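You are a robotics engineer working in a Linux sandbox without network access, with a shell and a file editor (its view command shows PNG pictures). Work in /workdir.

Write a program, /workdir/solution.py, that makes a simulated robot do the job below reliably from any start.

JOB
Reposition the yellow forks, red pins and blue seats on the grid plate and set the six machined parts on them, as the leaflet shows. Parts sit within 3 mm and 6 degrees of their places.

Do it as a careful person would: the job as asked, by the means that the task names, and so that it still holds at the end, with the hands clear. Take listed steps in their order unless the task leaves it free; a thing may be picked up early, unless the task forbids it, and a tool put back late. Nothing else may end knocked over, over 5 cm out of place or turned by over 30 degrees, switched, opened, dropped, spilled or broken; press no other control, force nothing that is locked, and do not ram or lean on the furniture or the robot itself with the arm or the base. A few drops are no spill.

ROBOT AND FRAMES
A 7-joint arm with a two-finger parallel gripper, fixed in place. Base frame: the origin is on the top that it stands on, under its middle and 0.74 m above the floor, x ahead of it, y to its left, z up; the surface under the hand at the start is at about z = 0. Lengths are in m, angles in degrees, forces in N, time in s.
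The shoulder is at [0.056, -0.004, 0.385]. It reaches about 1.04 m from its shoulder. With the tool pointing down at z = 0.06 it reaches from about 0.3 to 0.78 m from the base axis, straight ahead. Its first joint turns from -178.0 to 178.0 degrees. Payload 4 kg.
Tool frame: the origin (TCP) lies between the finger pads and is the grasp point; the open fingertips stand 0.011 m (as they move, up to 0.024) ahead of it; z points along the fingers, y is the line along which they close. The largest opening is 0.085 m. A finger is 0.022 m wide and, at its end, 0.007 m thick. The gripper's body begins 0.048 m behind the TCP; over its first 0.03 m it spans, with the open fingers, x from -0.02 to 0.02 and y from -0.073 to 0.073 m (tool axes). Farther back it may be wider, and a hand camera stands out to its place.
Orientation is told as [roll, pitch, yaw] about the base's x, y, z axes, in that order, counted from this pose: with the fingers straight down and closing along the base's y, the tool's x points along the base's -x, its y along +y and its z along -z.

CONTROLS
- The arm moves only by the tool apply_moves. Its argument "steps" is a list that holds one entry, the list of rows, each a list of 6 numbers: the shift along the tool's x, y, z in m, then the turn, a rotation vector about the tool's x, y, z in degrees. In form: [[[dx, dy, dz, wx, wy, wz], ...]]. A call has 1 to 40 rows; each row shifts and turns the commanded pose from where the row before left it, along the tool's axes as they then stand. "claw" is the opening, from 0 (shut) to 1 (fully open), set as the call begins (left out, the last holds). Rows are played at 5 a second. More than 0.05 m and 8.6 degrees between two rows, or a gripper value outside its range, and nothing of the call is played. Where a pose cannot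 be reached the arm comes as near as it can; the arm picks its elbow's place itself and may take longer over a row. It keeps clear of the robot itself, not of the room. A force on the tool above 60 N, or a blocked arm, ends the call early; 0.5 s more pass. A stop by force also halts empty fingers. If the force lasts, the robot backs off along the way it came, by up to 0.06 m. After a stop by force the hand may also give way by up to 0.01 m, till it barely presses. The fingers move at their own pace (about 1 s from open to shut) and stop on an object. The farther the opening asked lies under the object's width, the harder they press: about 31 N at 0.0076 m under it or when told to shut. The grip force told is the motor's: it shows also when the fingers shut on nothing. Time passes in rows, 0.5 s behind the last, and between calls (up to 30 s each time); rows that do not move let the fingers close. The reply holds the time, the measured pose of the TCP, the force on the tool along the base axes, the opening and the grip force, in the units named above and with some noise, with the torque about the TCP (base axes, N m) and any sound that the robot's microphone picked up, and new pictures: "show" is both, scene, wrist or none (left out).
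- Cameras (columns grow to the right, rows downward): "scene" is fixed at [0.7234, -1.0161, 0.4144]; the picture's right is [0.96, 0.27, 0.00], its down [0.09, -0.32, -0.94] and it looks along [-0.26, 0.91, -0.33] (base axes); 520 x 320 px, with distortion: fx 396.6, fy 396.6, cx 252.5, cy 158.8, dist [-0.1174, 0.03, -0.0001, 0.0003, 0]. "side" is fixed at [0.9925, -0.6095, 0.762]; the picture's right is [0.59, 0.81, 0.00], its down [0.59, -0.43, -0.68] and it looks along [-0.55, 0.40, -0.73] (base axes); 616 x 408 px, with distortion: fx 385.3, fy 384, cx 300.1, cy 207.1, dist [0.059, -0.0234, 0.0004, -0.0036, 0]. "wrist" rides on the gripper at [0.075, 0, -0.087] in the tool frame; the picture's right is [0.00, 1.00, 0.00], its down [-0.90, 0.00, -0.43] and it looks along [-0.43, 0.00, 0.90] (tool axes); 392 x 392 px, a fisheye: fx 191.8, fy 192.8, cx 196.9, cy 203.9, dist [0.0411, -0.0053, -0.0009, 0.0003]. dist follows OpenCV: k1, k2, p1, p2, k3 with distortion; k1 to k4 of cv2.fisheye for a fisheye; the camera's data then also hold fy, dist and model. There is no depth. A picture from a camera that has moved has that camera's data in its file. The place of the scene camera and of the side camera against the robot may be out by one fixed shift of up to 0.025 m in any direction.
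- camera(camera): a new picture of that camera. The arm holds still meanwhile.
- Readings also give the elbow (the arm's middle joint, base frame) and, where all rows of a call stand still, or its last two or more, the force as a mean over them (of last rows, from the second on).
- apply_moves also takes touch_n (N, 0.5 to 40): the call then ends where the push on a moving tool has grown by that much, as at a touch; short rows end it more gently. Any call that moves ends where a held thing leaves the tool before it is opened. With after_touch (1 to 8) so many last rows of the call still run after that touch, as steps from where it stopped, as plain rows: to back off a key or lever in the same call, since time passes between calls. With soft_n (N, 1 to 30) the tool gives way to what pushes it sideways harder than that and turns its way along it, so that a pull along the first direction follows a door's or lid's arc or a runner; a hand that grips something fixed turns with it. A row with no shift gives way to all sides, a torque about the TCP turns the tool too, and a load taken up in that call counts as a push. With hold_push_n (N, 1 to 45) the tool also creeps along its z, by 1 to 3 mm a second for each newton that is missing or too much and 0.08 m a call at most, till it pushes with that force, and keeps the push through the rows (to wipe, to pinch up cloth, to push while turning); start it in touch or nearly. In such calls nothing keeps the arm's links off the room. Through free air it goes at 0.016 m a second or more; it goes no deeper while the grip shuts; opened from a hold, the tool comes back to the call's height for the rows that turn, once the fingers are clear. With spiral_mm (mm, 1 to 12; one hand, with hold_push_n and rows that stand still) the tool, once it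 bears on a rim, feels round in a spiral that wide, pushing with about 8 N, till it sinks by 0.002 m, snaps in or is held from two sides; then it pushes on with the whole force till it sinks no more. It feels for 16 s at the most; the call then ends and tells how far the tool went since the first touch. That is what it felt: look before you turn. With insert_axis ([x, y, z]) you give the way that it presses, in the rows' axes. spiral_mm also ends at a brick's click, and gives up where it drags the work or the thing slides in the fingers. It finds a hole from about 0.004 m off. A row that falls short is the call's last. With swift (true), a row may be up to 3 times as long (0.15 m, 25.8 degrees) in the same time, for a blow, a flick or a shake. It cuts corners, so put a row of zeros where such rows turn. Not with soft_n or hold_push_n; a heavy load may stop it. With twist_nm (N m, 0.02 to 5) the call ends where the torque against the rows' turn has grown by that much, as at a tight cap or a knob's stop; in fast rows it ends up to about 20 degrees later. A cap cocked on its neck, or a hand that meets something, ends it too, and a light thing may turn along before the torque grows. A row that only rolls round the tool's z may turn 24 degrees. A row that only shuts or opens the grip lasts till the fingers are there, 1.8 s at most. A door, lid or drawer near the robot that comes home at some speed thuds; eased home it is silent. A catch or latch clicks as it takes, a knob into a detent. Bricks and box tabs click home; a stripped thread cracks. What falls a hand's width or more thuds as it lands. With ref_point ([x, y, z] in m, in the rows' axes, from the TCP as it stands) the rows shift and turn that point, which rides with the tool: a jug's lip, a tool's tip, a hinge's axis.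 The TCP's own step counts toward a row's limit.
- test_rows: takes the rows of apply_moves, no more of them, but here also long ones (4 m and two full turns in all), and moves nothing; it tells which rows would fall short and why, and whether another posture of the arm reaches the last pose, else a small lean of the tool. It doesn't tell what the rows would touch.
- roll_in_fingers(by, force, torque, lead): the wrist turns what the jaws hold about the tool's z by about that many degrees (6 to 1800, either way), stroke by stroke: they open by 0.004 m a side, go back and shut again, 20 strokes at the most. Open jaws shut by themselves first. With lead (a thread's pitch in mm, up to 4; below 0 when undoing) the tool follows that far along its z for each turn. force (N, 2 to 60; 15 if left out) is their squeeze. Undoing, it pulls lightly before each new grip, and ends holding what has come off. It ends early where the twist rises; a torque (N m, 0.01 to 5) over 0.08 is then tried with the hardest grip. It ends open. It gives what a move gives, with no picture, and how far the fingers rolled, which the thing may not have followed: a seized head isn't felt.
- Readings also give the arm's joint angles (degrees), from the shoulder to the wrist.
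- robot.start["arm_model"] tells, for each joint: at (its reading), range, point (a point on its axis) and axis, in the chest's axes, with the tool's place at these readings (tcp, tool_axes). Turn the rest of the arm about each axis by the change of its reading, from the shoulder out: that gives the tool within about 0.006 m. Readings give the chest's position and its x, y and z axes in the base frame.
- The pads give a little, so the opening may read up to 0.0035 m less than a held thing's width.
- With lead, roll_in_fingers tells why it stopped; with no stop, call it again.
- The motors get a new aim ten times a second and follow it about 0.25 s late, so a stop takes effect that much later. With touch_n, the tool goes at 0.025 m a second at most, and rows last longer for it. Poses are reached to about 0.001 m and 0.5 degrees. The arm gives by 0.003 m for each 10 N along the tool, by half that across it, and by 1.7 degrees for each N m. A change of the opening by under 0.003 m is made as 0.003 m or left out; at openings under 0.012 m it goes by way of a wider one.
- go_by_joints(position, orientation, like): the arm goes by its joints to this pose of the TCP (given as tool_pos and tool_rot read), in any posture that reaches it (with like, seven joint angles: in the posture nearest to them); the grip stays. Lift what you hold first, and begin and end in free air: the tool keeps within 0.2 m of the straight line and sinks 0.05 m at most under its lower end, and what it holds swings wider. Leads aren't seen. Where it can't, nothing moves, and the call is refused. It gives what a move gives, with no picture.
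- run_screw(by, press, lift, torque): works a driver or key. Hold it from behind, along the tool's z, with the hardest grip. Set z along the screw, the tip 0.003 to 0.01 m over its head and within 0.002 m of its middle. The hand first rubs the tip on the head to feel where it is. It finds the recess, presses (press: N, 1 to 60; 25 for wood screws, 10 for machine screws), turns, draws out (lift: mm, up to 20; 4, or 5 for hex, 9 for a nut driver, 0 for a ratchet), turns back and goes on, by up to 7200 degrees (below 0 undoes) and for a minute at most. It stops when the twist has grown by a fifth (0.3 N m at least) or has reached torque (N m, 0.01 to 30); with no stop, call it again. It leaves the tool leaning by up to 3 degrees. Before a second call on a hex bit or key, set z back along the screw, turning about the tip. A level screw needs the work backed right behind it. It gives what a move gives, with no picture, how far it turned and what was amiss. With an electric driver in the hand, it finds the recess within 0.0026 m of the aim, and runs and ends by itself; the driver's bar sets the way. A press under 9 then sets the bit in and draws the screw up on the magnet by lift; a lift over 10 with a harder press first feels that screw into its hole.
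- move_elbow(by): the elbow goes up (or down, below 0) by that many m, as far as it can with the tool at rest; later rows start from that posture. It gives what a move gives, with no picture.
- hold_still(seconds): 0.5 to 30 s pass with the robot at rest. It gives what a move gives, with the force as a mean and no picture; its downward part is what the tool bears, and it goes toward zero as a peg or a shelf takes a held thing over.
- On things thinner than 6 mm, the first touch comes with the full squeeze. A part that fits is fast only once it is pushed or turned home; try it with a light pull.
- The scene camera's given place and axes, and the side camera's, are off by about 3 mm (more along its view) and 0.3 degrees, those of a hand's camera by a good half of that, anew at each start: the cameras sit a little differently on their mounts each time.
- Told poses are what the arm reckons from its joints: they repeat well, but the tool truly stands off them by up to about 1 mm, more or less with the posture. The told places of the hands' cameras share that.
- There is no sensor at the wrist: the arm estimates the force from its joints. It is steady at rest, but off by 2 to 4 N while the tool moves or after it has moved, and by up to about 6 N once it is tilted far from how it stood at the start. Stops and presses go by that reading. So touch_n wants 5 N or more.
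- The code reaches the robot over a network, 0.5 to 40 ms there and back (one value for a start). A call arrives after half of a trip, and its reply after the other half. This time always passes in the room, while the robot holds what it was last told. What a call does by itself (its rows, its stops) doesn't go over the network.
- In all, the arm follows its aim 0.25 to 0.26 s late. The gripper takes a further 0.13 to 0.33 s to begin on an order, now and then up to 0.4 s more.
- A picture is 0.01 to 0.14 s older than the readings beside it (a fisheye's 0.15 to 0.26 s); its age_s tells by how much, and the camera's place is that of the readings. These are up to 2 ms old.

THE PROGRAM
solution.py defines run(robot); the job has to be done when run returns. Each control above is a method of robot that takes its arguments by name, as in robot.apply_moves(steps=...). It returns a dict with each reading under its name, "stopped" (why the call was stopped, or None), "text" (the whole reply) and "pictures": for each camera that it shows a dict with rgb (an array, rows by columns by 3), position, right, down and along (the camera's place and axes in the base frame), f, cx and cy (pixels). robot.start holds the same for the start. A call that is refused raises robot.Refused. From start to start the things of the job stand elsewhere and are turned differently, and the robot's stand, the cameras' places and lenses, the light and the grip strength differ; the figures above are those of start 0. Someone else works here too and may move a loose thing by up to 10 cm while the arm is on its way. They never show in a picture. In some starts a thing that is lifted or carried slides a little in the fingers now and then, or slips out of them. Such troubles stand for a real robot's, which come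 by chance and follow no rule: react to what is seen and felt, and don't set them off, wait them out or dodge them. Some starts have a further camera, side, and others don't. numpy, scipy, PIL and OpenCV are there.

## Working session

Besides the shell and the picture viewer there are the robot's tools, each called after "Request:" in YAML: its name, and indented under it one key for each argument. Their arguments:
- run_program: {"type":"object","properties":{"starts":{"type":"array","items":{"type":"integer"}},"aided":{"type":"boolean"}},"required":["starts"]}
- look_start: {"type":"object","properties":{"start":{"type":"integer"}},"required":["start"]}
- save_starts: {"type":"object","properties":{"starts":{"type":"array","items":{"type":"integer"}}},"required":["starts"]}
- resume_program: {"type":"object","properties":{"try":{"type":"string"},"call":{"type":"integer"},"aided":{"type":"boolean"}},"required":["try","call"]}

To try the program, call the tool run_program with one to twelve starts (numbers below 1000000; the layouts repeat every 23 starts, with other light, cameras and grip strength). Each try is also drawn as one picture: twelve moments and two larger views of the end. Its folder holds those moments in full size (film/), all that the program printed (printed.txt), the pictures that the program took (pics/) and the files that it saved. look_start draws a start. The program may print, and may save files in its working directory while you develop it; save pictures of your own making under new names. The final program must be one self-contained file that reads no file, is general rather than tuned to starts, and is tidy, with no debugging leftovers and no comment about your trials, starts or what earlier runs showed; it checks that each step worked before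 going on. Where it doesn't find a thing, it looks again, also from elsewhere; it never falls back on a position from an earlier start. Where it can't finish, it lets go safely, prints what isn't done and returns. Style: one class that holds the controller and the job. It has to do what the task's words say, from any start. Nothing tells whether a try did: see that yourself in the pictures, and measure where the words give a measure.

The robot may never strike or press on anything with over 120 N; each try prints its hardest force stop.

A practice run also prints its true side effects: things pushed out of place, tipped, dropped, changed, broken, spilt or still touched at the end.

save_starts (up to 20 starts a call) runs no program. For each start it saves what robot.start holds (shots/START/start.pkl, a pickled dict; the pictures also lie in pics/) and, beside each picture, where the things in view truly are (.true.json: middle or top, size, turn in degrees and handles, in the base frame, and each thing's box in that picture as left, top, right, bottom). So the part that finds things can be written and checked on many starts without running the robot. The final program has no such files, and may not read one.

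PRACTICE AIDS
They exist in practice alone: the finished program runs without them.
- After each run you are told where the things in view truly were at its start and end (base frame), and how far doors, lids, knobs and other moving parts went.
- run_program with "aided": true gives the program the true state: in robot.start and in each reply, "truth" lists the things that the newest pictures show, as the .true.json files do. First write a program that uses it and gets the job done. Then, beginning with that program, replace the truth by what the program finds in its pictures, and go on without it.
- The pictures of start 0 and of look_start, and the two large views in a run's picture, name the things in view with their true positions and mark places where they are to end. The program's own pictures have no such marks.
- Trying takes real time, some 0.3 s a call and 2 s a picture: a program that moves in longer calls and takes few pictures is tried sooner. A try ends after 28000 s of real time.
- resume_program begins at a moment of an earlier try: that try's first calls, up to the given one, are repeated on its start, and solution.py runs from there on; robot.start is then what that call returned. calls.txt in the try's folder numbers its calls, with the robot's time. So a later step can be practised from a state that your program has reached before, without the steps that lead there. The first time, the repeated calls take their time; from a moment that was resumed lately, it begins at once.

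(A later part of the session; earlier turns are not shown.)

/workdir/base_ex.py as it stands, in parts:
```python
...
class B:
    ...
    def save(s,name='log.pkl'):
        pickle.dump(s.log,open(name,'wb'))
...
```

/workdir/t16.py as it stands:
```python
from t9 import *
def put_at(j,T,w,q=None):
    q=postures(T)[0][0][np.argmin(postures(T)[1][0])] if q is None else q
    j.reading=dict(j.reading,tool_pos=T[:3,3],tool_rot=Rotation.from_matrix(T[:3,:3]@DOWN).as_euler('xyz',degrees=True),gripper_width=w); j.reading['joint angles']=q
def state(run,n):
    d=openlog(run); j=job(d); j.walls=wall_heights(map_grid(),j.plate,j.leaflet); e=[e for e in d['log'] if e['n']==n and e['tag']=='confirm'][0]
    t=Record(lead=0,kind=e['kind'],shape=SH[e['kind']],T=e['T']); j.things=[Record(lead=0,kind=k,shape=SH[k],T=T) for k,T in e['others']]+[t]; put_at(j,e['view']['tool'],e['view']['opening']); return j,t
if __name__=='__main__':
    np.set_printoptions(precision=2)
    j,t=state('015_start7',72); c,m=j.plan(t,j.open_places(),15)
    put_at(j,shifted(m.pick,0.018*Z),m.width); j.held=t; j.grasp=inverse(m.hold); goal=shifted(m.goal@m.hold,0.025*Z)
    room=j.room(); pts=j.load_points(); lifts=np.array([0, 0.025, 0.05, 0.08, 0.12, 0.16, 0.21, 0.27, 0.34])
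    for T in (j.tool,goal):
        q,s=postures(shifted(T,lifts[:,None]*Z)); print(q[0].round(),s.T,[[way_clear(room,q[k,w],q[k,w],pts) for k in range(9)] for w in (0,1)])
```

```bash
cd /workdir && cat src/h_plan.py
```

```text
# ---------------------------------------------------------------- choosing grips
# Faces to grip (mm): closing direction, width, middle, half the contact's size
# along one direction in the pads' plane and across it, and a cost.

FACES = {"fork": [(s * X, 68, (0, 15.2, 47), Z, 21, 6.5, 0) for s in (1, -1)]
         + [(s * Y, 13.7, (0, 15.2, 44), Z, 8, 30, 0) for s in (1, -1)]
         + [(s * Y, 13.7, (x, 15.2, 56), Z, 16, 10, 1) for s in (1, -1) for x in (-22, 22)]
         + [(s * X, 80, (0, 4.2, 17.6), Y, 17, 4.5, 3) for s in (1, -1)],
         "pin": [(Y, 23.7, (0, 0, 20.6), Z, 7.4, 0, 0)] + [(s * Z, 46.5, (0, 0, 23.5), X, 2, 2, 3) for s in (1, -1)],
         "seat": [(Y, 37.8, (0, 0, 24), Z, 11, 0, 0)],
         "shaft": [(Y, 27.7, (0, 0, 0), X, 34, 0, 0), (Z, 24, (0, 0, 0), X, 34, 6.5, 0),
                   (Y, 27.7, (22, 0, 0), X, 12, 0, 1), (Z, 24, (22, 0, 0), X, 12, 6.5, 1)],
         "pillow block": [(Y, 32, (0, 0, 26), Z, 17, 18, 0), (X, 36, (0, 0, 24), Z, 10, 15, 0)],
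         "tie bar": [(Y, 21.8, (0, 0, 7.5), X, 34, 7, 0), (Z, 15, (0, 0, 7.5), X, 34, 10, 0),
                     (Y, 21.8, (32, 0, 7.5), X, 20, 7, 1), (Z, 15, (32, 0, 7.5), X, 20, 10, 1)],
         **dict.fromkeys(ROUND[2:], [(Y, 34, (0, 0, 34.1), Z, 4.4, 0, 0), (Y, 28, (0, 0, 15), Z, 14, 0, 2)]
                         + [(s * Z, 38.6, (0, 0, 19.3), X, 9, 9, 2) for s in (1, -1)])}
BACK_OFF, DRAG, REGRIP_COST = 55 * MM, 36 * MM, 3.0
ROOM_TO_OPEN, LEAST_ROOM = 10 * MM, 4.5 * MM
MOST_SKEW = 24 * 37 * MM  # degrees askew times width: the wider a thing, the less the closing fingers can turn it


def make_grips(kind, shape):
    """All sound grips on the thing: the tool's pose in its frame, the width and a cost.

    Grips that differ only by a shift of the pads are one family.
    """
    holds, widths, costs, families = [], [], [], []
    for number, (closing, width, middle, along, long, wide, extra) in enumerate(FACES[kind]):
        width, middle, step = width * MM, np.array(middle) * MM, 4 if extra else 2 if kind in ROUND else 3
        patch = level_grid(np.linspace(-long, long, 21), np.linspace(-wide, wide, 5), 0).reshape(-1, 3) * MM
        patch = middle + patch @ [along, np.cross(closing, along), closing]
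        R = turn(closing, np.arange(0, 360, 7.5)) @ np.stack([np.cross(closing, along), closing, along], 1)
        tip, side = tip_reach(width), 12 if wide or long > 10 else 8
        offsets = level_grid(np.arange(-side, side + 1, step), np.arange(-6, 22, step), 0)
        offsets = offsets[..., [0, 2, 1]] * MM - tip * Z
        hold = pose(R[:, None, None], middle + np.einsum("aij,dxj->adxi", R, offsets))
        at = carry(inverse(hold), patch)
        on_pad = np.minimum(11 * MM - abs(at[..., 0]), 18 * MM - abs(at[..., 2] - tip + 18 * MM))
        share = soft(on_pad, 0.5 * MM, MM) + 1e-9
        centre = np.average(at, -2, np.broadcast_to(share[..., None], at.shape))
        firm = np.average(np.linalg.norm(at - centre[..., None, :], axis=-1), -1, share) * (share.sum(-1) > 4)
        firm = np.minimum(firm / min(firm.max(), 5.5 * MM), 1)
        margin = np.minimum(14 * MM - abs(centre[..., 0]), tip - centre[..., 2])
        lever = np.linalg.norm((carry(inverse(hold), shape.inner.mean(0)) - centre)[..., ::2], axis=-1)
        cost = 3 * (1 - firm) + 1.5 * np.clip(1 - margin / (12 * MM), 0, 1) + lever / 0.05 + extra
        sound = (firm > 0.45) & (margin > 3 * MM)
        sound[sound] = touch(shape, hold[sound], swept_hand(min(width + ROOM_TO_OPEN, MAX_OPENING))) < -2 * MM
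        sound[sound] = touch(shape, hold[sound], shut_pads(width)) < -0.3 * MM
        cost[~sound] = np.inf
        sound[:, 1:] &= cost[:, 1:] < np.minimum.accumulate(cost, 1)[:, :-1] - 0.02
        holds.append(hold[sound]), costs.append(cost[sound]), widths.append(np.full(sound.sum(), width))
        families.append(np.nonzero(sound)[0] + number * len(R))
    hold, width, cost, family = map(np.concatenate, (holds, widths, costs, families))
    _, family = np.unique(family, return_inverse=True)
    heads = [np.argmin(np.where(family == f, cost, np.inf)) for f in range(family.max() + 1)]
    return Record(hold=hold, width=width, cost=cost, family=family, heads=hold[heads])


def swept_hand(width):
    """Points on the inner side of the open hand, at its place and on the way there."""
    points = hand_points(width, range(8))
    points = points[(abs(points[:, 1]) < width / 2 + 8 * MM) & (points[:, 2] > -55 * MM)]
    return np.concatenate([points, points[points[:, 2] > 0] - 0.03 * Z])


def shut_pads(width):
    """Points on the pads just before they meet a thing of the width."""
    x, y, z = np.meshgrid(np.arange(-12, 13, 3) * MM, np.array([-1, 1]) * (width / 2 + 1.5 * MM),
                          tip_reach(width) + np.arange(1, -39, -3) * MM)
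    return np.stack([x, y, z], -1).reshape(-1, 3)


def touch(shape, tools, points):
    """How deep the hand's points reach into the thing, for tool poses in its frame."""
    return depth_in(shape, carry(tools, points)).max(1, initial=-1)


def symmetries(kind, step=15):
    """The turns that leave the thing looking the same."""
    if kind in ROUND:
        return pose(turn(Z, np.arange(0, 360, step)))
    if kind == "fork":
        return np.eye(4)[None]
    rolls = pose(turn(X, np.arange(0, 360, 60) if kind == "shaft" else np.zeros(1)))
    if kind == "tie bar":
        rolls = np.array([np.eye(4), pose(turn(X, 180), 15 * MM * Z)])
    return np.concatenate([rolls, pose(turn(Z, 180)) @ rolls])


def make_station(thing, T, room, bans, hand=None):
    """A pose of the thing, with a first estimate of what each grip costs there.

    Where the thing is picked up (hand is then the hand's present pose, and
    grips like it are preferred) the fingers may come in barely open, or askew
    if it lies loose, since they turn it as they close.  Grips like a ban are barred.
    """
    grips, same = thing.shape.grips, symmetries(thing.kind)
    if thing.kind in ROUND and abs(T[2, 2]) < 0.98:
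        same = pose(turn(Z, np.degrees(np.arctan2(T[2, 1], T[2, 0])))) @ same
    styles = [(0, ROOM_TO_OPEN, 0)] + [(0, LEAST_ROOM, 2.5)] * (hand is not None)
    under = room.floor[map_cells(carry(T, thing.shape.inner))]
    if hand is not None and under.max() == 0 and thing.kind not in ROUND:
        styles += [(skew, ROOM_TO_OPEN + abs(skew) * 0.8 * MM, abs(skew) / 8) for skew in (-12, 12, -24, 24)]
    middle = pose(p=carry(T, thing.shape.middle))
    poses = np.concatenate([middle @ pose(turn(Z, skew)) @ inverse(middle) @ T @ same for skew, _, _ in styles])
    askew, slack, extra = np.repeat(styles, len(same), 0).T
    tools = (poses @ grips.heads[:, None]).reshape(-1, 4, 4)
    lean = angle_between(tools[:, :3, 2], -Z)
    cost = (lean / 50) ** 2 + 2 * tools[:, 2, 1] ** 2 + np.tile(extra, len(grips.heads))
    cost += np.where(lean < 80, postures(tools @ pose(p=15 * MM * Z))[1].min(1), np.inf) * 0.5
    if hand is not None:
        cost += 0.7 * np.minimum(twist(tools, hand) / 15, 1)
    for ban in bans:
        cost[(np.linalg.norm(tools[:, :3, 3] - ban[:3, 3], axis=1) < 0.04) & (twist(tools, ban) < 12)] = np.inf
    cost = cost.reshape(-1, len(poses))[grips.family]
    up = np.einsum("ek,gkj->jge", poses[:, 2], grips.hold)
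    width = grips.width[:, None]
    tips = up[3] + up[2] * tip_reach(width) - 11 * MM * abs(up[0]) - width / 2 * abs(up[1])
    cost[(tips < under.min() + FLOOR_GAP) | (width * abs(askew) > MOST_SKEW)] = np.inf
    return Record(T=T, place=None, poses=poses, askew=askew, slack=slack, room=room, cost=cost, best=cost.min(1),
                  checked=~np.isfinite(cost))


def in_the_hand(T):
    """The station of a thing that is held already."""
    return Record(poses=T[None], slack=np.zeros(1), cost=np.zeros((1, 1)), best=np.zeros(1),
                  checked=np.ones((1, 1), bool))


def check_grips(thing, station, g, e):
    """Adds to the costs of some grips what it takes to get the hand there and away."""
    grips, room = thing.shape.grips, station.room
    for width, slack in set(zip(grips.width[g], station.slack[e])):
        some = (grips.width[g] == width) & (station.slack[e] == slack)
        tools, opening = station.poses[e[some]] @ grips.hold[g[some]], min(width + slack, MAX_OPENING)
        q = postures(tools)[0]
        passed = tools, tools @ pose(p=-BACK_OFF * Z), shifted(tools, 0.05 * Z)
        strain = np.max([postures(T)[1] for T in passed], 0)
        strain = (strain + arm_crowding(room, q)).min(1)
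        cost = np.where(np.isfinite(strain), 0.0, np.inf)
        hand = np.r_[hand_points(opening), hand_points(width, (0, 4))]
        for points in (hand[::7], hand, hand - 0.4 * BACK_OFF * Z, hand - BACK_OFF * Z):
            free = np.isfinite(cost)
            cost[free] = np.maximum(cost[free], crowding(room, carry(tools[free], points)))
        if slack > ROOM_TO_OPEN:
            free = np.nonzero(np.isfinite(cost))[0]
            turned = carry(station.poses[e[some][free]], thing.shape.skin)
            cost[free[(touch(thing.shape, inverse(station.T) @ tools[free], swept_hand(opening)) > -2 * MM)
                      | (room.tops[map_cells(turned)] > turned[..., 2] + 3 * MM).any(1)]] = np.inf
        station.cost[g[some], e[some]] += cost + 0.5 * strain
    station.checked[g, e] = True
    tried = np.zeros((len(grips.heads), len(station.poses)))
    np.add.at(tried, (grips.family[g], e), np.where(np.isfinite(station.cost[g, e]), 0.01, 0.05))
    station.cost += tried[grips.family] * ~station.checked
    station.best = station.cost.min(1)


def cheapest_way(thing, start, stops, ends, patience=150):
    """The best series of moves from the start, by at most two stops, to one of the ends.

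    Gives its cost and its first move, or (inf, None).
    """
    grips = thing.shape.grips
    stations = [start, *stops, *ends]
    first_end = 1 + len(stops)

    def leg_costs(k):
        usable = np.nonzero(np.isfinite(stations[k].best))[0]
        sums = np.array([s.best[usable] for s in stations]) + (stations[k].best + grips.cost)[usable]
        return sums.min(1, initial=np.inf)

    legs = np.array([leg_costs(k) for k in range(len(stations))])
    for _ in range(patience):
        ways = [((0, k), legs[0, k]) for k in range(first_end, len(stations))]
        if stops:
            last = legs[:first_end, first_end:].argmin(1) + first_end
            rest = legs[np.arange(first_end), last][1:] + REGRIP_COST
            k = np.argmin(legs[0, 1:first_end] + rest)
            ways.append(((0, k + 1, last[k + 1]), legs[0, k + 1] + rest[k]))
            both = legs[0, 1:first_end, None] + REGRIP_COST + legs[1:first_end, 1:first_end] + rest
            j, k = np.unravel_index(np.argmin(both), both.shape)
            ways.append(((0, j + 1, k + 1, last[k + 1]), both[j, k]))
        way, total = min(ways, key=lambda w: w[1], default=(None, np.inf))
        if not np.isfinite(total):
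            break
        plan, changed = [], set()
        for a, b in zip(way, way[1:]):
            both = stations[a].best + stations[b].best + grips.cost
            g = np.argmin(both)
            plan.append((stations[a], g, stations[b]))
            for k in (a, b):
                s = stations[k]
                if not s.checked[g, np.argmin(s.cost[g])]:
                    usable = np.nonzero(np.isfinite(both))[0]
                    usable = usable[np.isfinite(s.best[usable])]
                    elsewhere = both[usable] - s.best[usable]
                    whole = np.where(s.checked[usable], np.inf, s.cost[usable] + elsewhere[:, None])
                    top = np.argsort(whole, axis=None)[:min(120, np.isfinite(whole).sum())]
                    check_grips(thing, s, usable[top // whole.shape[1]], top % whole.shape[1])
                    changed.add(k)
        if not changed:
            a, g, b = plan[0]
            i, j = np.argmin(a.cost[g]), np.argmin(b.cost[g])
            return total, Record(pick=a.poses[i] @ grips.hold[g], hold=grips.hold[g], width=grips.width[g],
                                 opening=min(grips.width[g] + a.slack[i], MAX_OPENING), goal=b.poses[j], place=b.place)
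        for k in changed:
            legs[k] = legs[:, k] = leg_costs(k)
    return np.inf, None


# ---------------------------------------------------------------- the leaflet's steps
# Each place: what goes there, between which holes, its heading on the plate,
# the height of its origin over the plate and how far it slides home (mm).

STEPS = [[("fork", "A3 A4", -90, -13, 13), ("fork", "C3 C4", 90, -13, 13)],
         [("pin", hole, 0, -13, 13) for hole in ("A1", "B1", "C1", "D2")],
         [("seat", hole, 0, -12.7, 13) for hole in ("E4", "F3", "G4")],
         [("pillow block", "A1 B1", 0, 16, 19)], [("tie bar", "C1 D2", 45, 16, 19)],
         [("shaft", "A3 C4", 0, 45.8, 24)],
         [("brass bush", "E4", 0, 12.7, 11)], [("steel bush", "F3", 0, 12.7, 11)], [("nylon bush", "G4", 0, 12.7, 11)]]


def make_place(kind, holes, yaw, height, depth):
    middle = np.mean([HOLES[HOLE_NAMES.index(name)] for name in holes.split()], 0)
    return Record(kind=kind, holes=holes.split(), on_plate=pose(turn(Z, yaw), middle + height * MM * Z),
                  depth=depth * MM)


def hole_places(kind):
    """Every place in the plate's holes that a fork, a pin or a seat could take."""
    if kind != "fork":
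        return [make_place(kind, name, 0, -13, 13) for name in HOLE_NAMES] * (kind in PEGGED)
    return [make_place(kind, f"{a} {b}", heading(q - p) + flip, -13, 13)
            for (a, p), (b, q) in itertools.combinations(zip(HOLE_NAMES, HOLES), 2)
            if np.linalg.norm(q - p) < 1.01 * PITCH for flip in (0, 180)]


def clearance(room, plate, level=0.0):
    """For each cell of the map, how far off the bench's edges, the stand and all above the level are."""
    grid = map_grid(0.07)
    local = carry(inverse(plate), grid)[..., :2]
    on_bench = np.all((local > BENCH[0] + 0.03) & (local < BENCH[1]), -1)
    free = (room.tops <= level) & on_bench & (stand_distance(grid) > 0.03)
    return cv2.distanceTransform(free.astype(np.uint8), cv2.DIST_L2, 5) * CELL


def free_spots(room, plate, count, keep_off=()):
    """Roomy places on the bench that the hand reaches well, away from some points."""
    grid, gap = map_grid()[::4, ::4], clearance(room, plate)[::4, ::4]
    merit = np.minimum(gap, 0.13) - 0.35 * abs(np.linalg.norm(grid, axis=-1) - 0.5) - (gap < 0.075)
    merit -= 0.006 * np.maximum(abs(heading(grid - SHOULDER)) - 65, 0)
    for point in keep_off:
        merit -= 0.2 * (np.linalg.norm(grid - point, axis=-1) < 0.16)
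    spots = []
    while len(spots) < count and merit.max() > -0.5:
        spots.append(grid[np.unravel_index(np.argmax(merit), merit.shape)])
        merit -= np.linalg.norm(grid - spots[-1], axis=-1) < 0.14
    return spots


def plan_drag(thing, room, plate):
    """The tool's pose with the shut fingertips on the thing's back, and a shift that gains the thing room."""
    solid, skin = carry(thing.T, thing.shape.solid), carry(thing.T, thing.shape.skin)
    back = solid[solid[:, 2] > solid[:, 2].max() - 1.5 * MM].mean(0)
    gap = np.minimum(clearance(room, plate, skin[:, 2].min() + 5 * MM), 0.04)
    shifts = turn(Z, np.arange(0, 360, 15)) @ X * DRAG
    gaps = gap[map_cells(skin + np.multiply.outer([0.2, 0.5, 1], shifts)[:, :, None])]
    gains = (gaps.mean(2) + gaps.min(2)).sum(0) - 0.01 * np.linalg.norm(back + shifts, axis=1)
    hand = hand_points(0.0)
    for by in shifts[np.argsort(-gains)[:6]]:
        R = np.tile(SLANTS, (3, 1, 1))
        aside = np.repeat([-0.15, 0, 0.15], len(SLANTS))
        tools = pose(R, back - R[:, :, 2] * tip_reach(0) + aside[:, None] * by)
        tools[:, 2, 3] += back[2] - MM - carry(tools, hand)[..., 2].min(1)
        cost = angle_between(R[:, :, 2], -Z) / 15 + 3 * aside - 0.5 * abs(R[:, :, 0] @ unit(by))
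        for shift in (0.03 * Z, 0 * by, by / 2, by):
            q, strain = postures(shifted(tools, shift))
            cost += ((strain + arm_crowding(room, q)).min(1) + crowding(room, carry(shifted(tools, shift), hand))) / 3
        if np.isfinite(cost).any():
            return tools[np.argmin(cost)], by
    return None, None
```

```bash
cd /workdir && grep -n "" runs/034_start157/dbg.txt | grep -E "DROP|RECOVER|forget|DRAG|STOP|SOUND|found|END" | head -30 | cut -c1-170; tail -5 runs/034_start157/dbg.txt | cut -c1-200; ls runs/034_start157/pics | tail -3; ls runs/034_start157/film
```

```text
1:[20 t56] REFUSED go_by_joints it found no way there; nothing [ -54.8   15.5    3.4  140.9  -24.5   43.3 -159.7] [ 87.8  15.8   0.  129.9  26.1  37.5 -18. ]
2:[22 t61] REFUSED go_by_joints it found no way there; nothing [ 15.9  15.9   1.2 135.1   1.2  40.7 -89.2] [ 87.8  15.8   0.  129.9  26.1  37.5 -18. ]
3:[24 t63] REFUSED go_by_joints it found no way there; nothing [ 50.8  15.9  -0.6 132.6  14.2  39.1 -53.9] [ 87.8  15.8   0.  129.9  26.1  37.5 -18. ]
4:[26 t65] REFUSED go_by_joints it found no way there; nothing [ 68.8  15.8  -1.  131.3  20.6  38.4 -36.5] [ 87.8  15.8   0.  129.9  26.1  37.5 -18. ]
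7:[44 t121] REFUSED go_by_joints it found no way there; nothing [ -8.7  58.9  -0.1  55.5 -20.4  88.  -40.1] [ 81.8  64.7   0.  130.4 106.2  63.2 163.2]
8:[45 t121] STOP go_by_joints the held thing left the tool; the commanded pose is now the measured one
11:[45 t124] RECOVER fork 0.0576
12:[46 t126] forget fork [582.6  61.6  22. ]
17:[65 t166] REFUSED go_by_joints it found no way there; nothing [ 31.4  36.   -2.5  86.2 -72.   20.7  35. ] [  72.9    5.2    0.   115.3 -126.7  -57.4   77.6]
18:[66 t166] REFUSED go_by_joints it found no way there; nothing [ 31.4  36.   -2.5  86.2 -72.   20.7  35. ] [  52.7   20.6   -0.3  100.8 -100.2  -17.9   56.8]
36:[129 t284] RECOVER pin 0.0081
46:[162 t333] DROPPED pin [430.7 145.  131.1]
48:[162 t338] RECOVER pin 0.0
49:[163 t339] forget pin [312.1 139.9  -0.3]
55:[186 t376] DROPPED pin [487.  146.2  84.2]
57:[186 t381] RECOVER pin 0.0
58:[187 t382] forget pin [571.3 -13.   -0.3]
65:[212 t426] DROPPED pin [455.6 142.1  96.8]
67:[212 t429] RECOVER pin 0.0
68:[213 t431] forget pin [489.4 142.   31.8]
79:[253 t513] REFUSED go_by_joints it found no way there; nothing [ 72.2  26.6  -2.  122.   37.9  46.8  77.6] [ 13.7  40.3   0.  100.8  52.  -37.5 -32.3]
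80:[254 t513] STOP go_by_joints the held thing left the tool; the commanded pose is now the measured one
83:[254 t514] RECOVER seat 0.012
84:[255 t516] forget seat [308.4 256.1  18.9]
95:[303 t636] STOP go_by_joints the held thing left the tool; the commanded pose is now the measured one
97:[303 t641] RECOVER seat 0.0
98:[304 t643] forget seat [420.3  82.5  -0.3]
106:[330 t696] forget seat [111.8  60.   18.9]
109:[336 t712] DRAG seat [111.7  59.2  18.9]
110:*** Trying again: no grip was found for the seat.
[336 t712] DRAG seat [111.7  59.2  18.9]
*** Trying again: no grip was found for the seat.
*** Stopping: the seat would not go on.
*** Not done: seat at F3, pillow block at A1-B1, tie bar at C1-D2, shaft at A3-C4, brass bush at E4, steel bush at F3, nylon bush at G4.
[337 t743] END real 1582 cpu 577
376_wrist.png
380_wrist.json
380_wrist.png
00_0s.png
01_41s.png
02_66s.png
03_115s.png
04_147s.png
05_188s.png
06_234s.png
07_294s.png
08_364s.png
09_483s.png
10_610s.png
11_743s.png
```

```bash
cd /workdir && sed -n 92,109p runs/034_start157/dbg.txt | cut -c1-170; ls runs/034_start157/pics | tail -24 | grep png; rm -f v/a.png; python3 - <<'E'
from PIL import Image
import glob
fs=sorted(glob.glob('runs/034_start157/pics/*_wrist.png'))[-4:]
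ims=[Image.open(f) for f in fs]
W=Image.new('RGB',(392*4,392))
for i,im in enumerate(ims): W.paste(im,(392*i,0))
W.save('v/a.png')
E
cat src/g_arm.py | sed -n 60,140p
```

```text
[293 t614] confirm seat q 0.65 moved 1.5 1.5 err [ 0.3 -1.   0.2] tilt 0/0 PLACED 
[297 t627] confirm seat q 0.75 moved 0.4 0.2 err [ 0.3 -0.5 -0.4] tilt 0/0  
[297 t627] PICK seat [420.3  82.5  -0.3] tilt 0 w 38 open 47 -> ['E4'] tilt 0
[303 t636] STOP go_by_joints the held thing left the tool; the commanded pose is now the measured one
*** Trying again: the seat slipped.
[303 t641] RECOVER seat 0.0
[304 t643] forget seat [420.3  82.5  -0.3]
[306 t645] SEARCH ['seat']
[312 t654] searched; missing []
[316 t673] confirm seat q 0.66 moved 1.1 0.2 err [-0.7  0.5 -1. ] tilt 25/26  
[316 t673] PICK seat [610.8 325.4  15.8] tilt 25 w 38 open 47 -> ['E4'] tilt 0
[324 t688] grasp w 38.1 [-0.1  0.5 -0.1] [ 0.1  0.3 -0. ] err [0.1 0.8 0.6] tilt 0/1
[326 t692] push True 4.3s [0.9 0.  0.1] F [-1.9 -1.9  2.8]
[330 t696] confirm seat q 0.79 moved 1.1 0.3 err [0.3 0.  0.2] tilt 0/0 PLACED 
[330 t696] forget seat [111.8  60.   18.9]
[330 t696] SEARCH ['seat']
[336 t712] searched; missing []
[336 t712] DRAG seat [111.7  59.2  18.9]
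313_wrist.png
317_wrist.png
327_wrist.png
335_wrist.png
339_wrist.png
351_wrist.png
355_wrist.png
359_wrist.png
368_wrist.png
374_wrist.png
376_wrist.png
380_wrist.png
    for low, high, spacing in (hand_boxes(width)[k] for k in boxes):
        axes = [np.linspace(a, b, int(np.ceil((b - a) / spacing)) + 1) for a, b in zip(low, high)]
        cells = np.stack(np.meshgrid(*axes), -1).reshape(-1, 3)
        points.append(cells[np.any(np.isclose(cells, low) | np.isclose(cells, high), 1)])
    return np.concatenate(points)


def behind_box(eye, points, low, high):
    """Whether the line from the eye to each point passes through a box."""
    way = points - eye
    way = np.where(abs(way) < 1e-9, 1e-9, way)
    a, b = (low - eye) / way, (high - eye) / way
    enter, leave = np.minimum(a, b).max(-1), np.maximum(a, b).min(-1)
    return (enter < leave) & (enter < 1) & (leave > 0)


# ---------------------------------------------------------------- the room

PLATFORM = np.array([[-0.09, -0.135, 0.068], [0.125, 0.235, 0.1]])
COLUMNS = [((0, 0), 0.115, 0.07), ((-0.05, 0.185), 0.035, 2.0), (SHOULDER[:2], 0.06, 0.45)]
STAND_BOXES = [PLATFORM] + [np.array([[x - r, y - r, 0.07], [x + r, y + r, top]]) for (x, y), r, top in COLUMNS[1:]]
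CELL, MAP_CORNER, MAP_SIZE = 2 * MM, np.array([-0.5, -1.0]), (1000, 900)
MARGINS, FLOOR_GAP = np.array([2, 5, 10, 24]) * MM, 1.2 * MM


def stand_distance(points):
    """How far the points are from the robot's own stand."""
    gap = np.linalg.norm(np.maximum(np.maximum(PLATFORM[0] - points, points - PLATFORM[1]), 0), axis=-1)
    for middle, radius, top in COLUMNS:
        aside = np.hypot(points[..., 0] - middle[0], points[..., 1] - middle[1]) - radius
        gap = np.minimum(gap, np.maximum(aside, points[..., 2] - top))
    return gap


def map_cells(points):
    cells = ((points[..., :2] - MAP_CORNER) / CELL + 0.5).astype(np.int32)
    return np.clip(cells[..., 1], 0, MAP_SIZE[0] - 1), np.clip(cells[..., 0], 0, MAP_SIZE[1] - 1)


def map_grid(z=0.0):
    return level_grid(*[MAP_CORNER[k] + CELL * np.arange(MAP_SIZE[1 - k]) for k in (0, 1)], z)


def widened(heights, by):
    if by > 6 * CELL:
        coarse = cv2.dilate(heights, np.ones((4, 4), np.uint8), anchor=(0, 0))[::4, ::4]
        return np.kron(widened(coarse, by / 4) if by <= 24 * CELL else widened(widened(coarse, by / 8), by / 8),
                       np.ones((4, 4), np.float32))
    return cv2.dilate(heights, cv2.getStructuringElement(cv2.MORPH_ELLIPSE, (2 * round(by / CELL) + 1,) * 2))


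def make_room(floor, walls, solids):
    """Height maps of all that is in the way, with growing margins round it."""
    tops = walls.copy()
    for points in solids:
        np.maximum.at(tops, map_cells(points), points[:, 2].astype(np.float32))
    tops[tops <= 0] = -1
    layers = [np.maximum(widened(floor, min(m, 4 * MM)) + FLOOR_GAP, widened(tops, m) + m) for m in MARGINS[:3]]
    both = np.maximum(tops, floor)
    return Record(floor=floor, tops=both, layers=np.stack(layers, -1).astype(np.float32),
                  transit=widened(both, MARGINS[3]) + MARGINS[3], arm=widened(both, 0.056) + 0.05,
                  to_back=cv2.distanceTransform((walls < 0.5).astype(np.uint8), cv2.DIST_L2, 3) * CELL)


def crowding(room, points):
    """How tightly sets of points (n x m x 3) pass what is in the way: 0 if freely, inf if not at all."""
    under = (room.layers[map_cells(points)] > points[..., 2:]).any(1)
    cost = np.where(under[:, 0], np.inf, under[:, 1] * 1.5 + under[:, 2] * 0.5)
    near = np.isfinite(cost) & (points[..., 0].min(1) < PLATFORM[1, 0] + 0.03)
    gap = stand_distance(points[near]).min(1, initial=1)
    cost[near] += np.where(gap < 5 * MM, np.inf, 2 * np.clip(1 - gap / 0.025, 0, 1))
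    return cost


def arm_crowding(room, q):
    """How tightly the arm's links, in each posture, pass the room and the stand: 0 if freely, inf if not at all."""
    T, elbow, wrist = forward(q)
    flange = carry(T, [0, 0, -0.19])
    points = np.concatenate([np.linspace(a, b, 5, axis=-2) for a, b in ((elbow, wrist), (wrist, flange))], -2)
    cells = map_cells(points)
    clear = ((room.arm[cells] < points[..., 2]) & (stand_distance(points) > 0.06)).all(-1)
```

View /workdir/v/a.png

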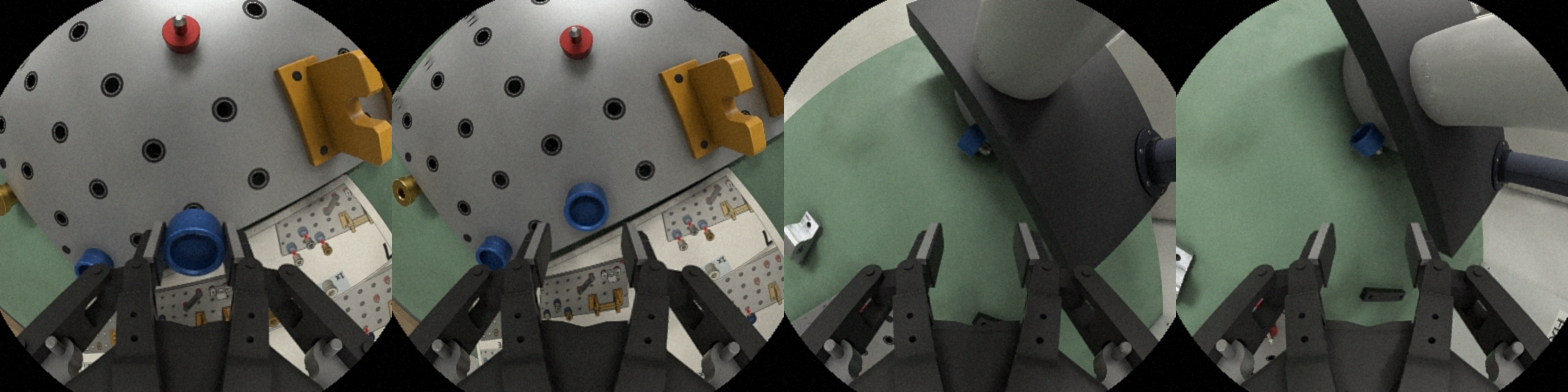

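```bash
cd /workdir && grep -n "SLANTS =" -B2 -A3 src/*.py; sed -n 1,58p src/g_arm.py; sed -n 140,189p src/g_arm.py; cat lg.py; cat x_drop.py; grep -ln plan_drag t*.py
```

```text
src/g_arm.py-5-HALF_TURN = np.diag([-1.0, -1.0, 1.0])
src/g_arm.py-6-MAX_OPENING, FAR = 85 * MM, 0.8
src/g_arm.py:7:SLANTS = np.array([turn(Z, way) @ turn(Y, lean) @ turn(Z, spin) @ DOWN for lean in (0, 18, 34, 48)
src/g_arm.py-8-                   for way in range(0, 360 if lean else 1, 30) for spin in range(0, 360, 30)])
src/g_arm.py-9-
src/g_arm.py-10-
# ---------------------------------------------------------------- arm and hand

SHOULDER = np.array([0.06, 0.0, 0.3848])
UPPER_ARM, ELBOW_OFFSET, FOREARM, WRIST_TO_TCP = 0.4208, 0.0118, 0.3144, 0.3095
HALF_TURN = np.diag([-1.0, -1.0, 1.0])
MAX_OPENING, FAR = 85 * MM, 0.8
SLANTS = np.array([turn(Z, way) @ turn(Y, lean) @ turn(Z, spin) @ DOWN for lean in (0, 18, 34, 48)
                   for way in range(0, 360 if lean else 1, 30) for spin in range(0, 360, 30)])


def forward(q):
    """Tool pose, elbow and wrist for joint angles."""
    upper_arm = turn(Z, q[..., 0]) @ turn(Y, q[..., 1])
    forearm = upper_arm @ turn(Z, -q[..., 2]) @ turn(Y, q[..., 3])
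    elbow = SHOULDER + upper_arm @ [0, -ELBOW_OFFSET, UPPER_ARM]
    wrist = elbow + forearm @ [0, ELBOW_OFFSET, FOREARM]
    R = forearm @ turn(Z, -q[..., 4]) @ turn(Y, q[..., 5]) @ turn(Z, -q[..., 6]) @ HALF_TURN
    return pose(R, wrist + WRIST_TO_TCP * R[..., 2]), elbow, wrist


def postures(T):
    """The two elbow-up postures (n x 2 x 7) for tool poses, and how strained each is."""
    T = T.reshape(-1, 4, 4)
    w = T[:, :3, 3] - WRIST_TO_TCP * T[:, :3, 2] - SHOULDER
    cosine = (np.sum(w * w, 1) - UPPER_ARM ** 2 - FOREARM ** 2) / (2 * UPPER_ARM * FOREARM)
    bend = np.arccos(np.clip(cosine, -1, 1))
    out = np.hypot(w[:, 0], w[:, 1])
    lean = np.arctan2(out, w[:, 2]) - np.arctan2(FOREARM * np.sin(bend), UPPER_ARM + FOREARM * np.cos(bend))
    M = turn(Y, -np.degrees(lean + bend)) @ turn(Z, -heading(w)) @ T[:, :3, :3] @ HALF_TURN
    q = np.degrees(np.stack([np.arctan2(w[:, 1], w[:, 0]), lean, 0 * bend, bend, -np.arctan2(M[:, 1, 2], M[:, 0, 2]),
                             np.arccos(np.clip(M[:, 2, 2], -1, 1)), -np.arctan2(M[:, 2, 1], -M[:, 2, 0])], 1))
    q = np.stack([q, wrap(q * [1, 1, 1, 1, 1, -1, 1] + [0, 0, 0, 0, 180, 0, 180])], 1)
    a = abs(q)
    spare = np.min([150 - a[..., 0], 120 - a[..., 1], a[..., 3] - 12, 142 - a[..., 3],
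                    167 - a[..., 4], 113 - a[..., 5], 167 - a[..., 6]], 0)
    strain = np.clip(1 - spare / 15, 0, 1) + 0.8 * np.clip(1 - a[..., 5] / 22, 0, 1)
    return q, np.where((spare > 0) & (out > 0.12)[:, None], strain, np.inf)


def tip_reach(width):
    """How far the fingertips stand ahead of the TCP at an opening."""
    return 11 * MM + 0.95 * (np.sqrt(0.0571 ** 2 - (width / 2 - 0.0049) ** 2) - 0.043)


def hand_boxes(width):
    """The hand as boxes in the tool frame: two corners and a spacing for points on it."""
    w, tip = width / 2 / MM, tip_reach(width) / MM
    finger = [((-11, w, tip - 6), (11, w + 7.5, tip), 6), ((-11, w, tip - 38), (11, w + 13.5, tip - 6), 8),
              ((-19, w + 2, -50), (19, w + 32, tip - 36), 10), ((-19, 0, -100), (19, max(w + 31, 68), -48), 12)]
    mirrored = [((a[0], -b[1], a[2]), (b[0], -a[1], b[2]), s) for a, b, s in finger]
    body = [((-34, -34, -165), (34, 34, -100), 14), ((-56, -17, -127), (38, 17, -86), 14),
            ((63, -16, -122), (97, 16, -85), 12), ((36, -46, -172), (81, 46, -136), 16)]
    return [(np.array(a) * MM, np.array(b) * MM, s * MM) for a, b, s in finger + mirrored + body]


@functools.lru_cache(64)
def hand_points(width, boxes=range(12)):
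    """Points all over the hand's surface."""
    clear = ((room.arm[cells] < points[..., 2]) & (stand_distance(points) > 0.06)).all(-1)
    gap = (room.to_back[cells][..., :5] - np.linspace(0.17, 0.09, 5)).min(-1)
    return np.where(clear, np.maximum(-gap, 0) / 0.03, np.inf)


def way_clear(room, qa, qb, points):
    """Whether the hand's points and the arm pass freely as the joints go from qa to qb."""
    q = np.linspace(qa, qb, 2 + int(abs(qb - qa).max() / 2.5))
    at = carry(forward(q)[0], points)
    return bool(np.all(np.maximum(room.transit[map_cells(at)], 0.045) < at[..., 2]) and stand_distance(at).min() > 0.02
                and np.isfinite(arm_crowding(room, q)).all())


def ways_off(T, room, points):
    """Free postures that the hand gets to from a pose by rising, straight or aslant.

    Each comes with a cost, and with whether the joints have room to spare all the way.
    """
    lifts, fine = np.array([0, 0.025, 0.05, 0.08, 0.12, 0.16, 0.21, 0.27, 0.34]), np.arange(0.008, 0.34, 0.008)
    found = []
    for slant in (0, 0.6, -0.6) + (-2,) * bool(np.hypot(*T[:2, 3]) > FAR):
        way = Z + slant * unit(T[:3, 3] * [1, 1, 0])
        tight = crowding(room, carry(shifted(T, fine[:, None] * way), points))
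        blocked = (np.isinf(tight) | (tight > max(tight[0], 1)) & (slant < -1)) & (slant != 0)
        tops = shifted(T, lifts[:, None] * way)
        q, strain = postures(tops)
        # What is dropped from high up and far out may bounce out of reach.
        costs = lifts * (5 + 60 * np.maximum(np.hypot(*tops[:, :2, 3].T) - FAR, 0)) + 1.2 * (slant != 0)
        for k, w in itertools.product(range(np.sum(lifts < fine[blocked].min(initial=1))), (0, 1)):
            if (k == 0 or np.isfinite(strain[k, w]) or 25 < q[k, w, 3] < 144) and abs(q[k, w] - q[0, w]).max() < 100 \
                    and (k or not slant) and way_clear(room, q[k, w], q[k, w], points):
                worst = strain[:k + 1, w].max()
                found.append((costs[k] + min(worst, 1), q[k, w], np.isfinite(worst)))
    return found


def find_route(room, points, starts, ends):
    """Postures that lead from one of the starts to one of the ends (each with a cost), clear of everything."""
    pairs = sorted(((abs(b - a).max() / 60 + first + second, a, b) for first, a in starts for second, b in ends),
                   key=lambda pair: pair[0])
    for _, a, b in pairs[:60] + pairs[60::5]:
        if way_clear(room, a, b, points):
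            return [a, b]
    for (_, a, b), swing in itertools.product(pairs[::len(pairs) // 25 + 1], (0, -25, 25, -50, 50)):
        via = np.array([(a[0] + b[0]) / 2 + swing, 15, 0, 85, *(a[4:] + b[4:]) / 2])
        if way_clear(room, a, via, points) and way_clear(room, via, b, points):
            return [a, via, b]
    return None


from sv import *
def openlog(run):
    d=pickle.load(open(glob.glob(f'runs/{run}*/log.pkl')[0],'rb')); return d
def vw(d,e):
    v=Record(**e['view']); classify(v,d['white']); weigh(v,d['plate'],d['leaflet']); return v
def show(run,ns,N=300,c=4,fit=True):
    d=openlog(run); ims=[]
    for e in d['log']:
        if e['n'] in ns and e['tag']!='pic':
            v=vw(d,e); T=e['T']; q=0
            if fit and e['tag']=='confirm':
                f=fitted(e['kind'],SH[e['kind']],T,[v],6,[(SH[k],t) for k,t in e['others'] if np.linalg.norm((t-T)[:3,3])<0.12]); T,q=f.T,f.quality
            if fit and e['tag']=='grasp': T,q=fit_pose(SH[e['kind']],T,[v],(4,0.5,4,1.2,6,1.2),v.tool[:3,:3],6)
            ims.append(overlay(SH[e['kind']],T,v,N,txt='%d %s %.2f'%(e['n'],e['tag'],q)))
    sheet(ims,c)
if __name__=='__main__':
    import sys; show(sys.argv[1],list(map(int,sys.argv[2:])),400,3)
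def run(robot):
    import pickle,time,traceback,sys
    np.set_printoptions(precision=1,suppress=True,linewidth=200)
    LOG=[]; JL=[]; out=open('dbg.txt','w'); ST={}; DROP=0.3; SIDE=0; RNG=np.random.default_rng(int(abs(robot.start['tool_pos'][0])*1e4)+1)
    class Proxy:
        Refused=robot.Refused; start=robot.start; n=0
        def __getattr__(s,k):
            def f(**a):
                Proxy.n+=1
                if DROP and k=='apply_moves' and j.held is not None and ST.get('drop') is not None:
                    rows=a['steps'][0]; ST['drop']-=len(rows)
                    if ST['drop']<=0:
                        cut=len(rows)+ST['drop']; ST['drop']=None
                        if cut>0: Proxy.n+=1; robot.apply_moves(**dict(a,steps=[rows[:cut]]))
                        r=robot.apply_moves(steps=[[[0.0]*6]],claw=min(1,j.opening/0.085+0.12)); r=robot.apply_moves(steps=[[[0.0]*6]],claw=0.0); Proxy.n+=1
                        say('DROPPED',j.held.kind,np.array(r['tool_pos'])*1e3); return dict(r,stopped='the held thing left the tool')
                try: r=getattr(robot,k)(**a)
                except robot.Refused as e: say('REFUSED',k,str(e)[:30],j.joints,np.array(a.get('like',0))); raise
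                if r.get('stopped') and 'as was asked' not in str(r['stopped']): say('STOP',k,str(r['stopped'])[:90])
                if 'short' in r.get('text',''): say('SHORT',r['text'][:200].replace('\n',' '))
                if 'sound' in r.get('text',''): say('SOUND',[l for l in r['text'].split('\n') if 'sound' in l])
                if k=='go_by_joints' and abs(np.array(r['joint angles'])-a['like']).max()>8: say('POSTURE',np.array(r['joint angles']),np.array(a['like']))
                if 'joint angles' in r: JL.append((Proxy.n,k,a,r['joint angles'],r['tool_pos'],r['tool_rot'],r.get('stopped'),r.get('force')))
                if r.get('truth'): ST['truth']=r['truth']
                return r
            return f
    def say(*a): print('[%d t%.0f]'%(Proxy.n,j.reading['time_s']),*a,file=out,flush=True)
    def terr(kind,shape,T):
        c=carry(T,shape.middle); tt=[t for t in ST.get('truth',[]) if 'centre' in t and kind.split()[-1] in t['name']]
        if not tt: return ''
        t=min(tt,key=lambda t:np.linalg.norm(c-t['centre'])); return 'err %s tilt %.0f/%s'%((c-t['centre'])*1e3,angle_between(T[:3,2],Z),t.get('tilt'))
    def slim(view): return {a:b for a,b in vars(view).items() if a not in('maps','image','evidence','usable','level')}
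    def keep(tag,kind,T,view,**k): LOG.append(dict(tag=tag,n=Proxy.n,kind=kind,T=T,view=slim(view),truth=ST.get('truth'),**k))
    class J(FixtureSetter):
        def picture(s):
            v=FixtureSetter.picture(s); keep('pic',None,None,v,things=[(t.kind,t.T) for t in s.things]); return v
        def confirm(s,thing,view,*a,**k):
            T0=thing.T; f=s.refit(thing,[view],anew=not s.is_placed(thing)); keep('confirm',thing.kind,T0,view,others=[(t.kind,t.T) for t in s.things if t is not thing])
            say('confirm',thing.kind,'q %.2f moved %.1f %.1f'%(f.quality,np.linalg.norm(carry(f.T,thing.shape.middle)-carry(T0,thing.shape.middle))*1e3,twist(f.T,T0)),terr(thing.kind,thing.shape,f.T),'PLACED'*s.is_placed(f),'lead %.2f'%f.lead if f.lead<1 else '')
            return FixtureSetter.confirm(s,thing,view,*a,**k)
        def pick(s,thing,move):
            say('PICK',thing.kind,thing.T[:3,3]*1e3,'tilt %.0f w %.0f open %d ->'%(angle_between(move.pick[:3,2],-Z),move.width*1e3,move.opening*1e3),getattr(move.place,'holes','bench'),'tilt %.0f'%angle_between((move.goal@move.hold)[:3,2],-Z))
            ST['drop']=None; FixtureSetter.pick(s,thing,move)
            if DROP and RNG.random()<DROP: ST['drop']=int(RNG.integers(1,11))
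        def measure_grasp(s,view,trust):
            g=s.grasp; keep('grasp',s.held.kind,s.tool@g,view,picked=s.picked,gripped=s.gripped); FixtureSetter.measure_grasp(s,view,trust); m=s.held.shape.middle
            say('grasp w %.1f'%(s.opening*1e3),(carry(s.grasp,m)-carry(g,m))*1e3,np.degrees(rotation_vector(s.grasp[:3,:3]@g[:3,:3].T)),terr(s.held.kind,s.held.shape,s.tool@s.grasp))
        def push_home(s,home,depth):
            t=s.reading['time_s']; r=FixtureSetter.push_home(s,home,depth)
            say('push',r,'%.1fs'%(s.reading['time_s']-t),(s.tool-home)[:3,3]*1e3,'F',np.array(s.reading['force'])); return r
        def lower(s,goal):
            t=s.held; FixtureSetter.lower(s,goal); say('lowered',goal[:3,3]*1e3,(s.tool@pose(p=BACK_OFF*Z)-goal)[:3,3]*1e3)
        def search(s,*a,**k):
            say('SEARCH',s.missing()); FixtureSetter.search(s,*a,**k); say('searched; missing',s.missing())
        def recover(s,*a,**k):
            say('RECOVER',s.held and s.held.kind,s.opening); return FixtureSetter.recover(s,*a,**k)
        def drag(s,thing):
            say('DRAG',thing.kind,thing.T[:3,3]*1e3); FixtureSetter.drag(s,thing); say('dragged')
        def take_stock(s):
            FixtureSetter.take_stock(s)
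            if SIDE and RNG.random()<SIDE:
                for _ in range(3):
                    bar=[t for t in s.things if t.kind=='tie bar'][0]
                    if abs(bar.T[2,1])>0.9: break
                    say('HARNESS lays the bar on its side')
                    try: s.recover() if s.held else s.bring(bar,[Record(on_plate=None,T=shifted(T,spot)) for spot in free_spots(s.room([bar]),s.plate,3) for T in bar.shape.ways[1].T[::2]])
                    except Trouble as e: say('harness',e)
        def forget(s,thing):
            say('forget',thing.kind,thing.T[:3,3]*1e3); return FixtureSetter.forget(s,thing)
    import builtins; globals()['print']=lambda *a,**k:(builtins.print(*a,**k),k or builtins.print('***',*a,file=out,flush=True))
    j=J(Proxy()); t0=time.time(); ONLY=0
    if ONLY: j.steps=j.steps[:ONLY]; j.inspect=lambda:None
    try: j.do_job()
    except Exception: traceback.print_exc(file=sys.stdout)
    say('END real %.0f cpu %.0f'%(time.time()-t0,time.process_time()))
    if j.plate is not None:
        pickle.dump(dict(log=LOG,joints=JL,plate=j.plate,leaflet=j.leaflet,white=j.white,mount=j.mount,things=[(t.kind,t.T) for t in j.things]),open('log.pkl','wb'))
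t18.py
t19.py
```

```bash
cd /workdir && cat t18.py | head -40; cat t9.py | head -30
```

```text
from t16 import *
import t7
np.set_printoptions(precision=3,suppress=True,linewidth=180)
j,t=state('015_start9',170)
for x in j.things: print(x.kind,carry(inverse(j.plate),carry(x.T,x.shape.middle)),(inverse(j.plate)@x.T)[:3,2],j.is_placed(x))
print([p.holes for p in j.open_places()])
pin=[x for x in j.things if x.kind=='pin' and not j.is_placed(x)]
for p in pin:
    room=j.room([p]); st=make_station(p,p.T,room,[],j.tool)
    g,e=np.nonzero(np.isfinite(st.cost)); print(p.T[:3,3],len(g)); check_grips(p,st,g,e); print('ok',np.isfinite(st.cost).sum(), j.plan(p,j.open_places())[0])
import time; t0=time.time()
tool,by=plan_drag(p,j.room([p]),j.plate); print(time.time()-t0); print((inverse(j.plate)@tool).round(3),by@j.plate[:3,:3])
for s in (0.25,0.5,1):
    T0=p.T; p.T=shifted(T0,by*s); print(s,j.plan(p,j.open_places())[0]); p.T=T0
# review/refit on logged pictures: qualities of the things believed present
from lg import *
from fake import Fake
import lib,sys; lib.make_shapes=lambda:SH
def job(d):
    j=FixtureSetter(Fake(0)); j.set_plate(d['plate']); j.leaflet=d['leaflet']; return j
if __name__=='__main__':
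  for run in sys.argv[1:]:
    d=openlog(run); j=job(d); Q={}
    held={e['n'] for e in d['log'] if e['tag']=='grasp'}
    for e in d['log']:
        if e['tag']=='pic' and e['things'] and e['n'] not in held:
            v=vw(d,e); j.things=[Record(lead=0,kind=k,shape=SH[k],T=T) for k,T in e['things']]
            for t in j.things:
                if j.clear_views(t,[v]):
                    q=j.refit(t,[v],4).quality; Q.setdefault((t.kind,j.is_placed(t)),[]).append((round(q,2),e['n']))
    for k in sorted(Q): print(k,len(Q[k]),sorted(Q[k])[:4])
```

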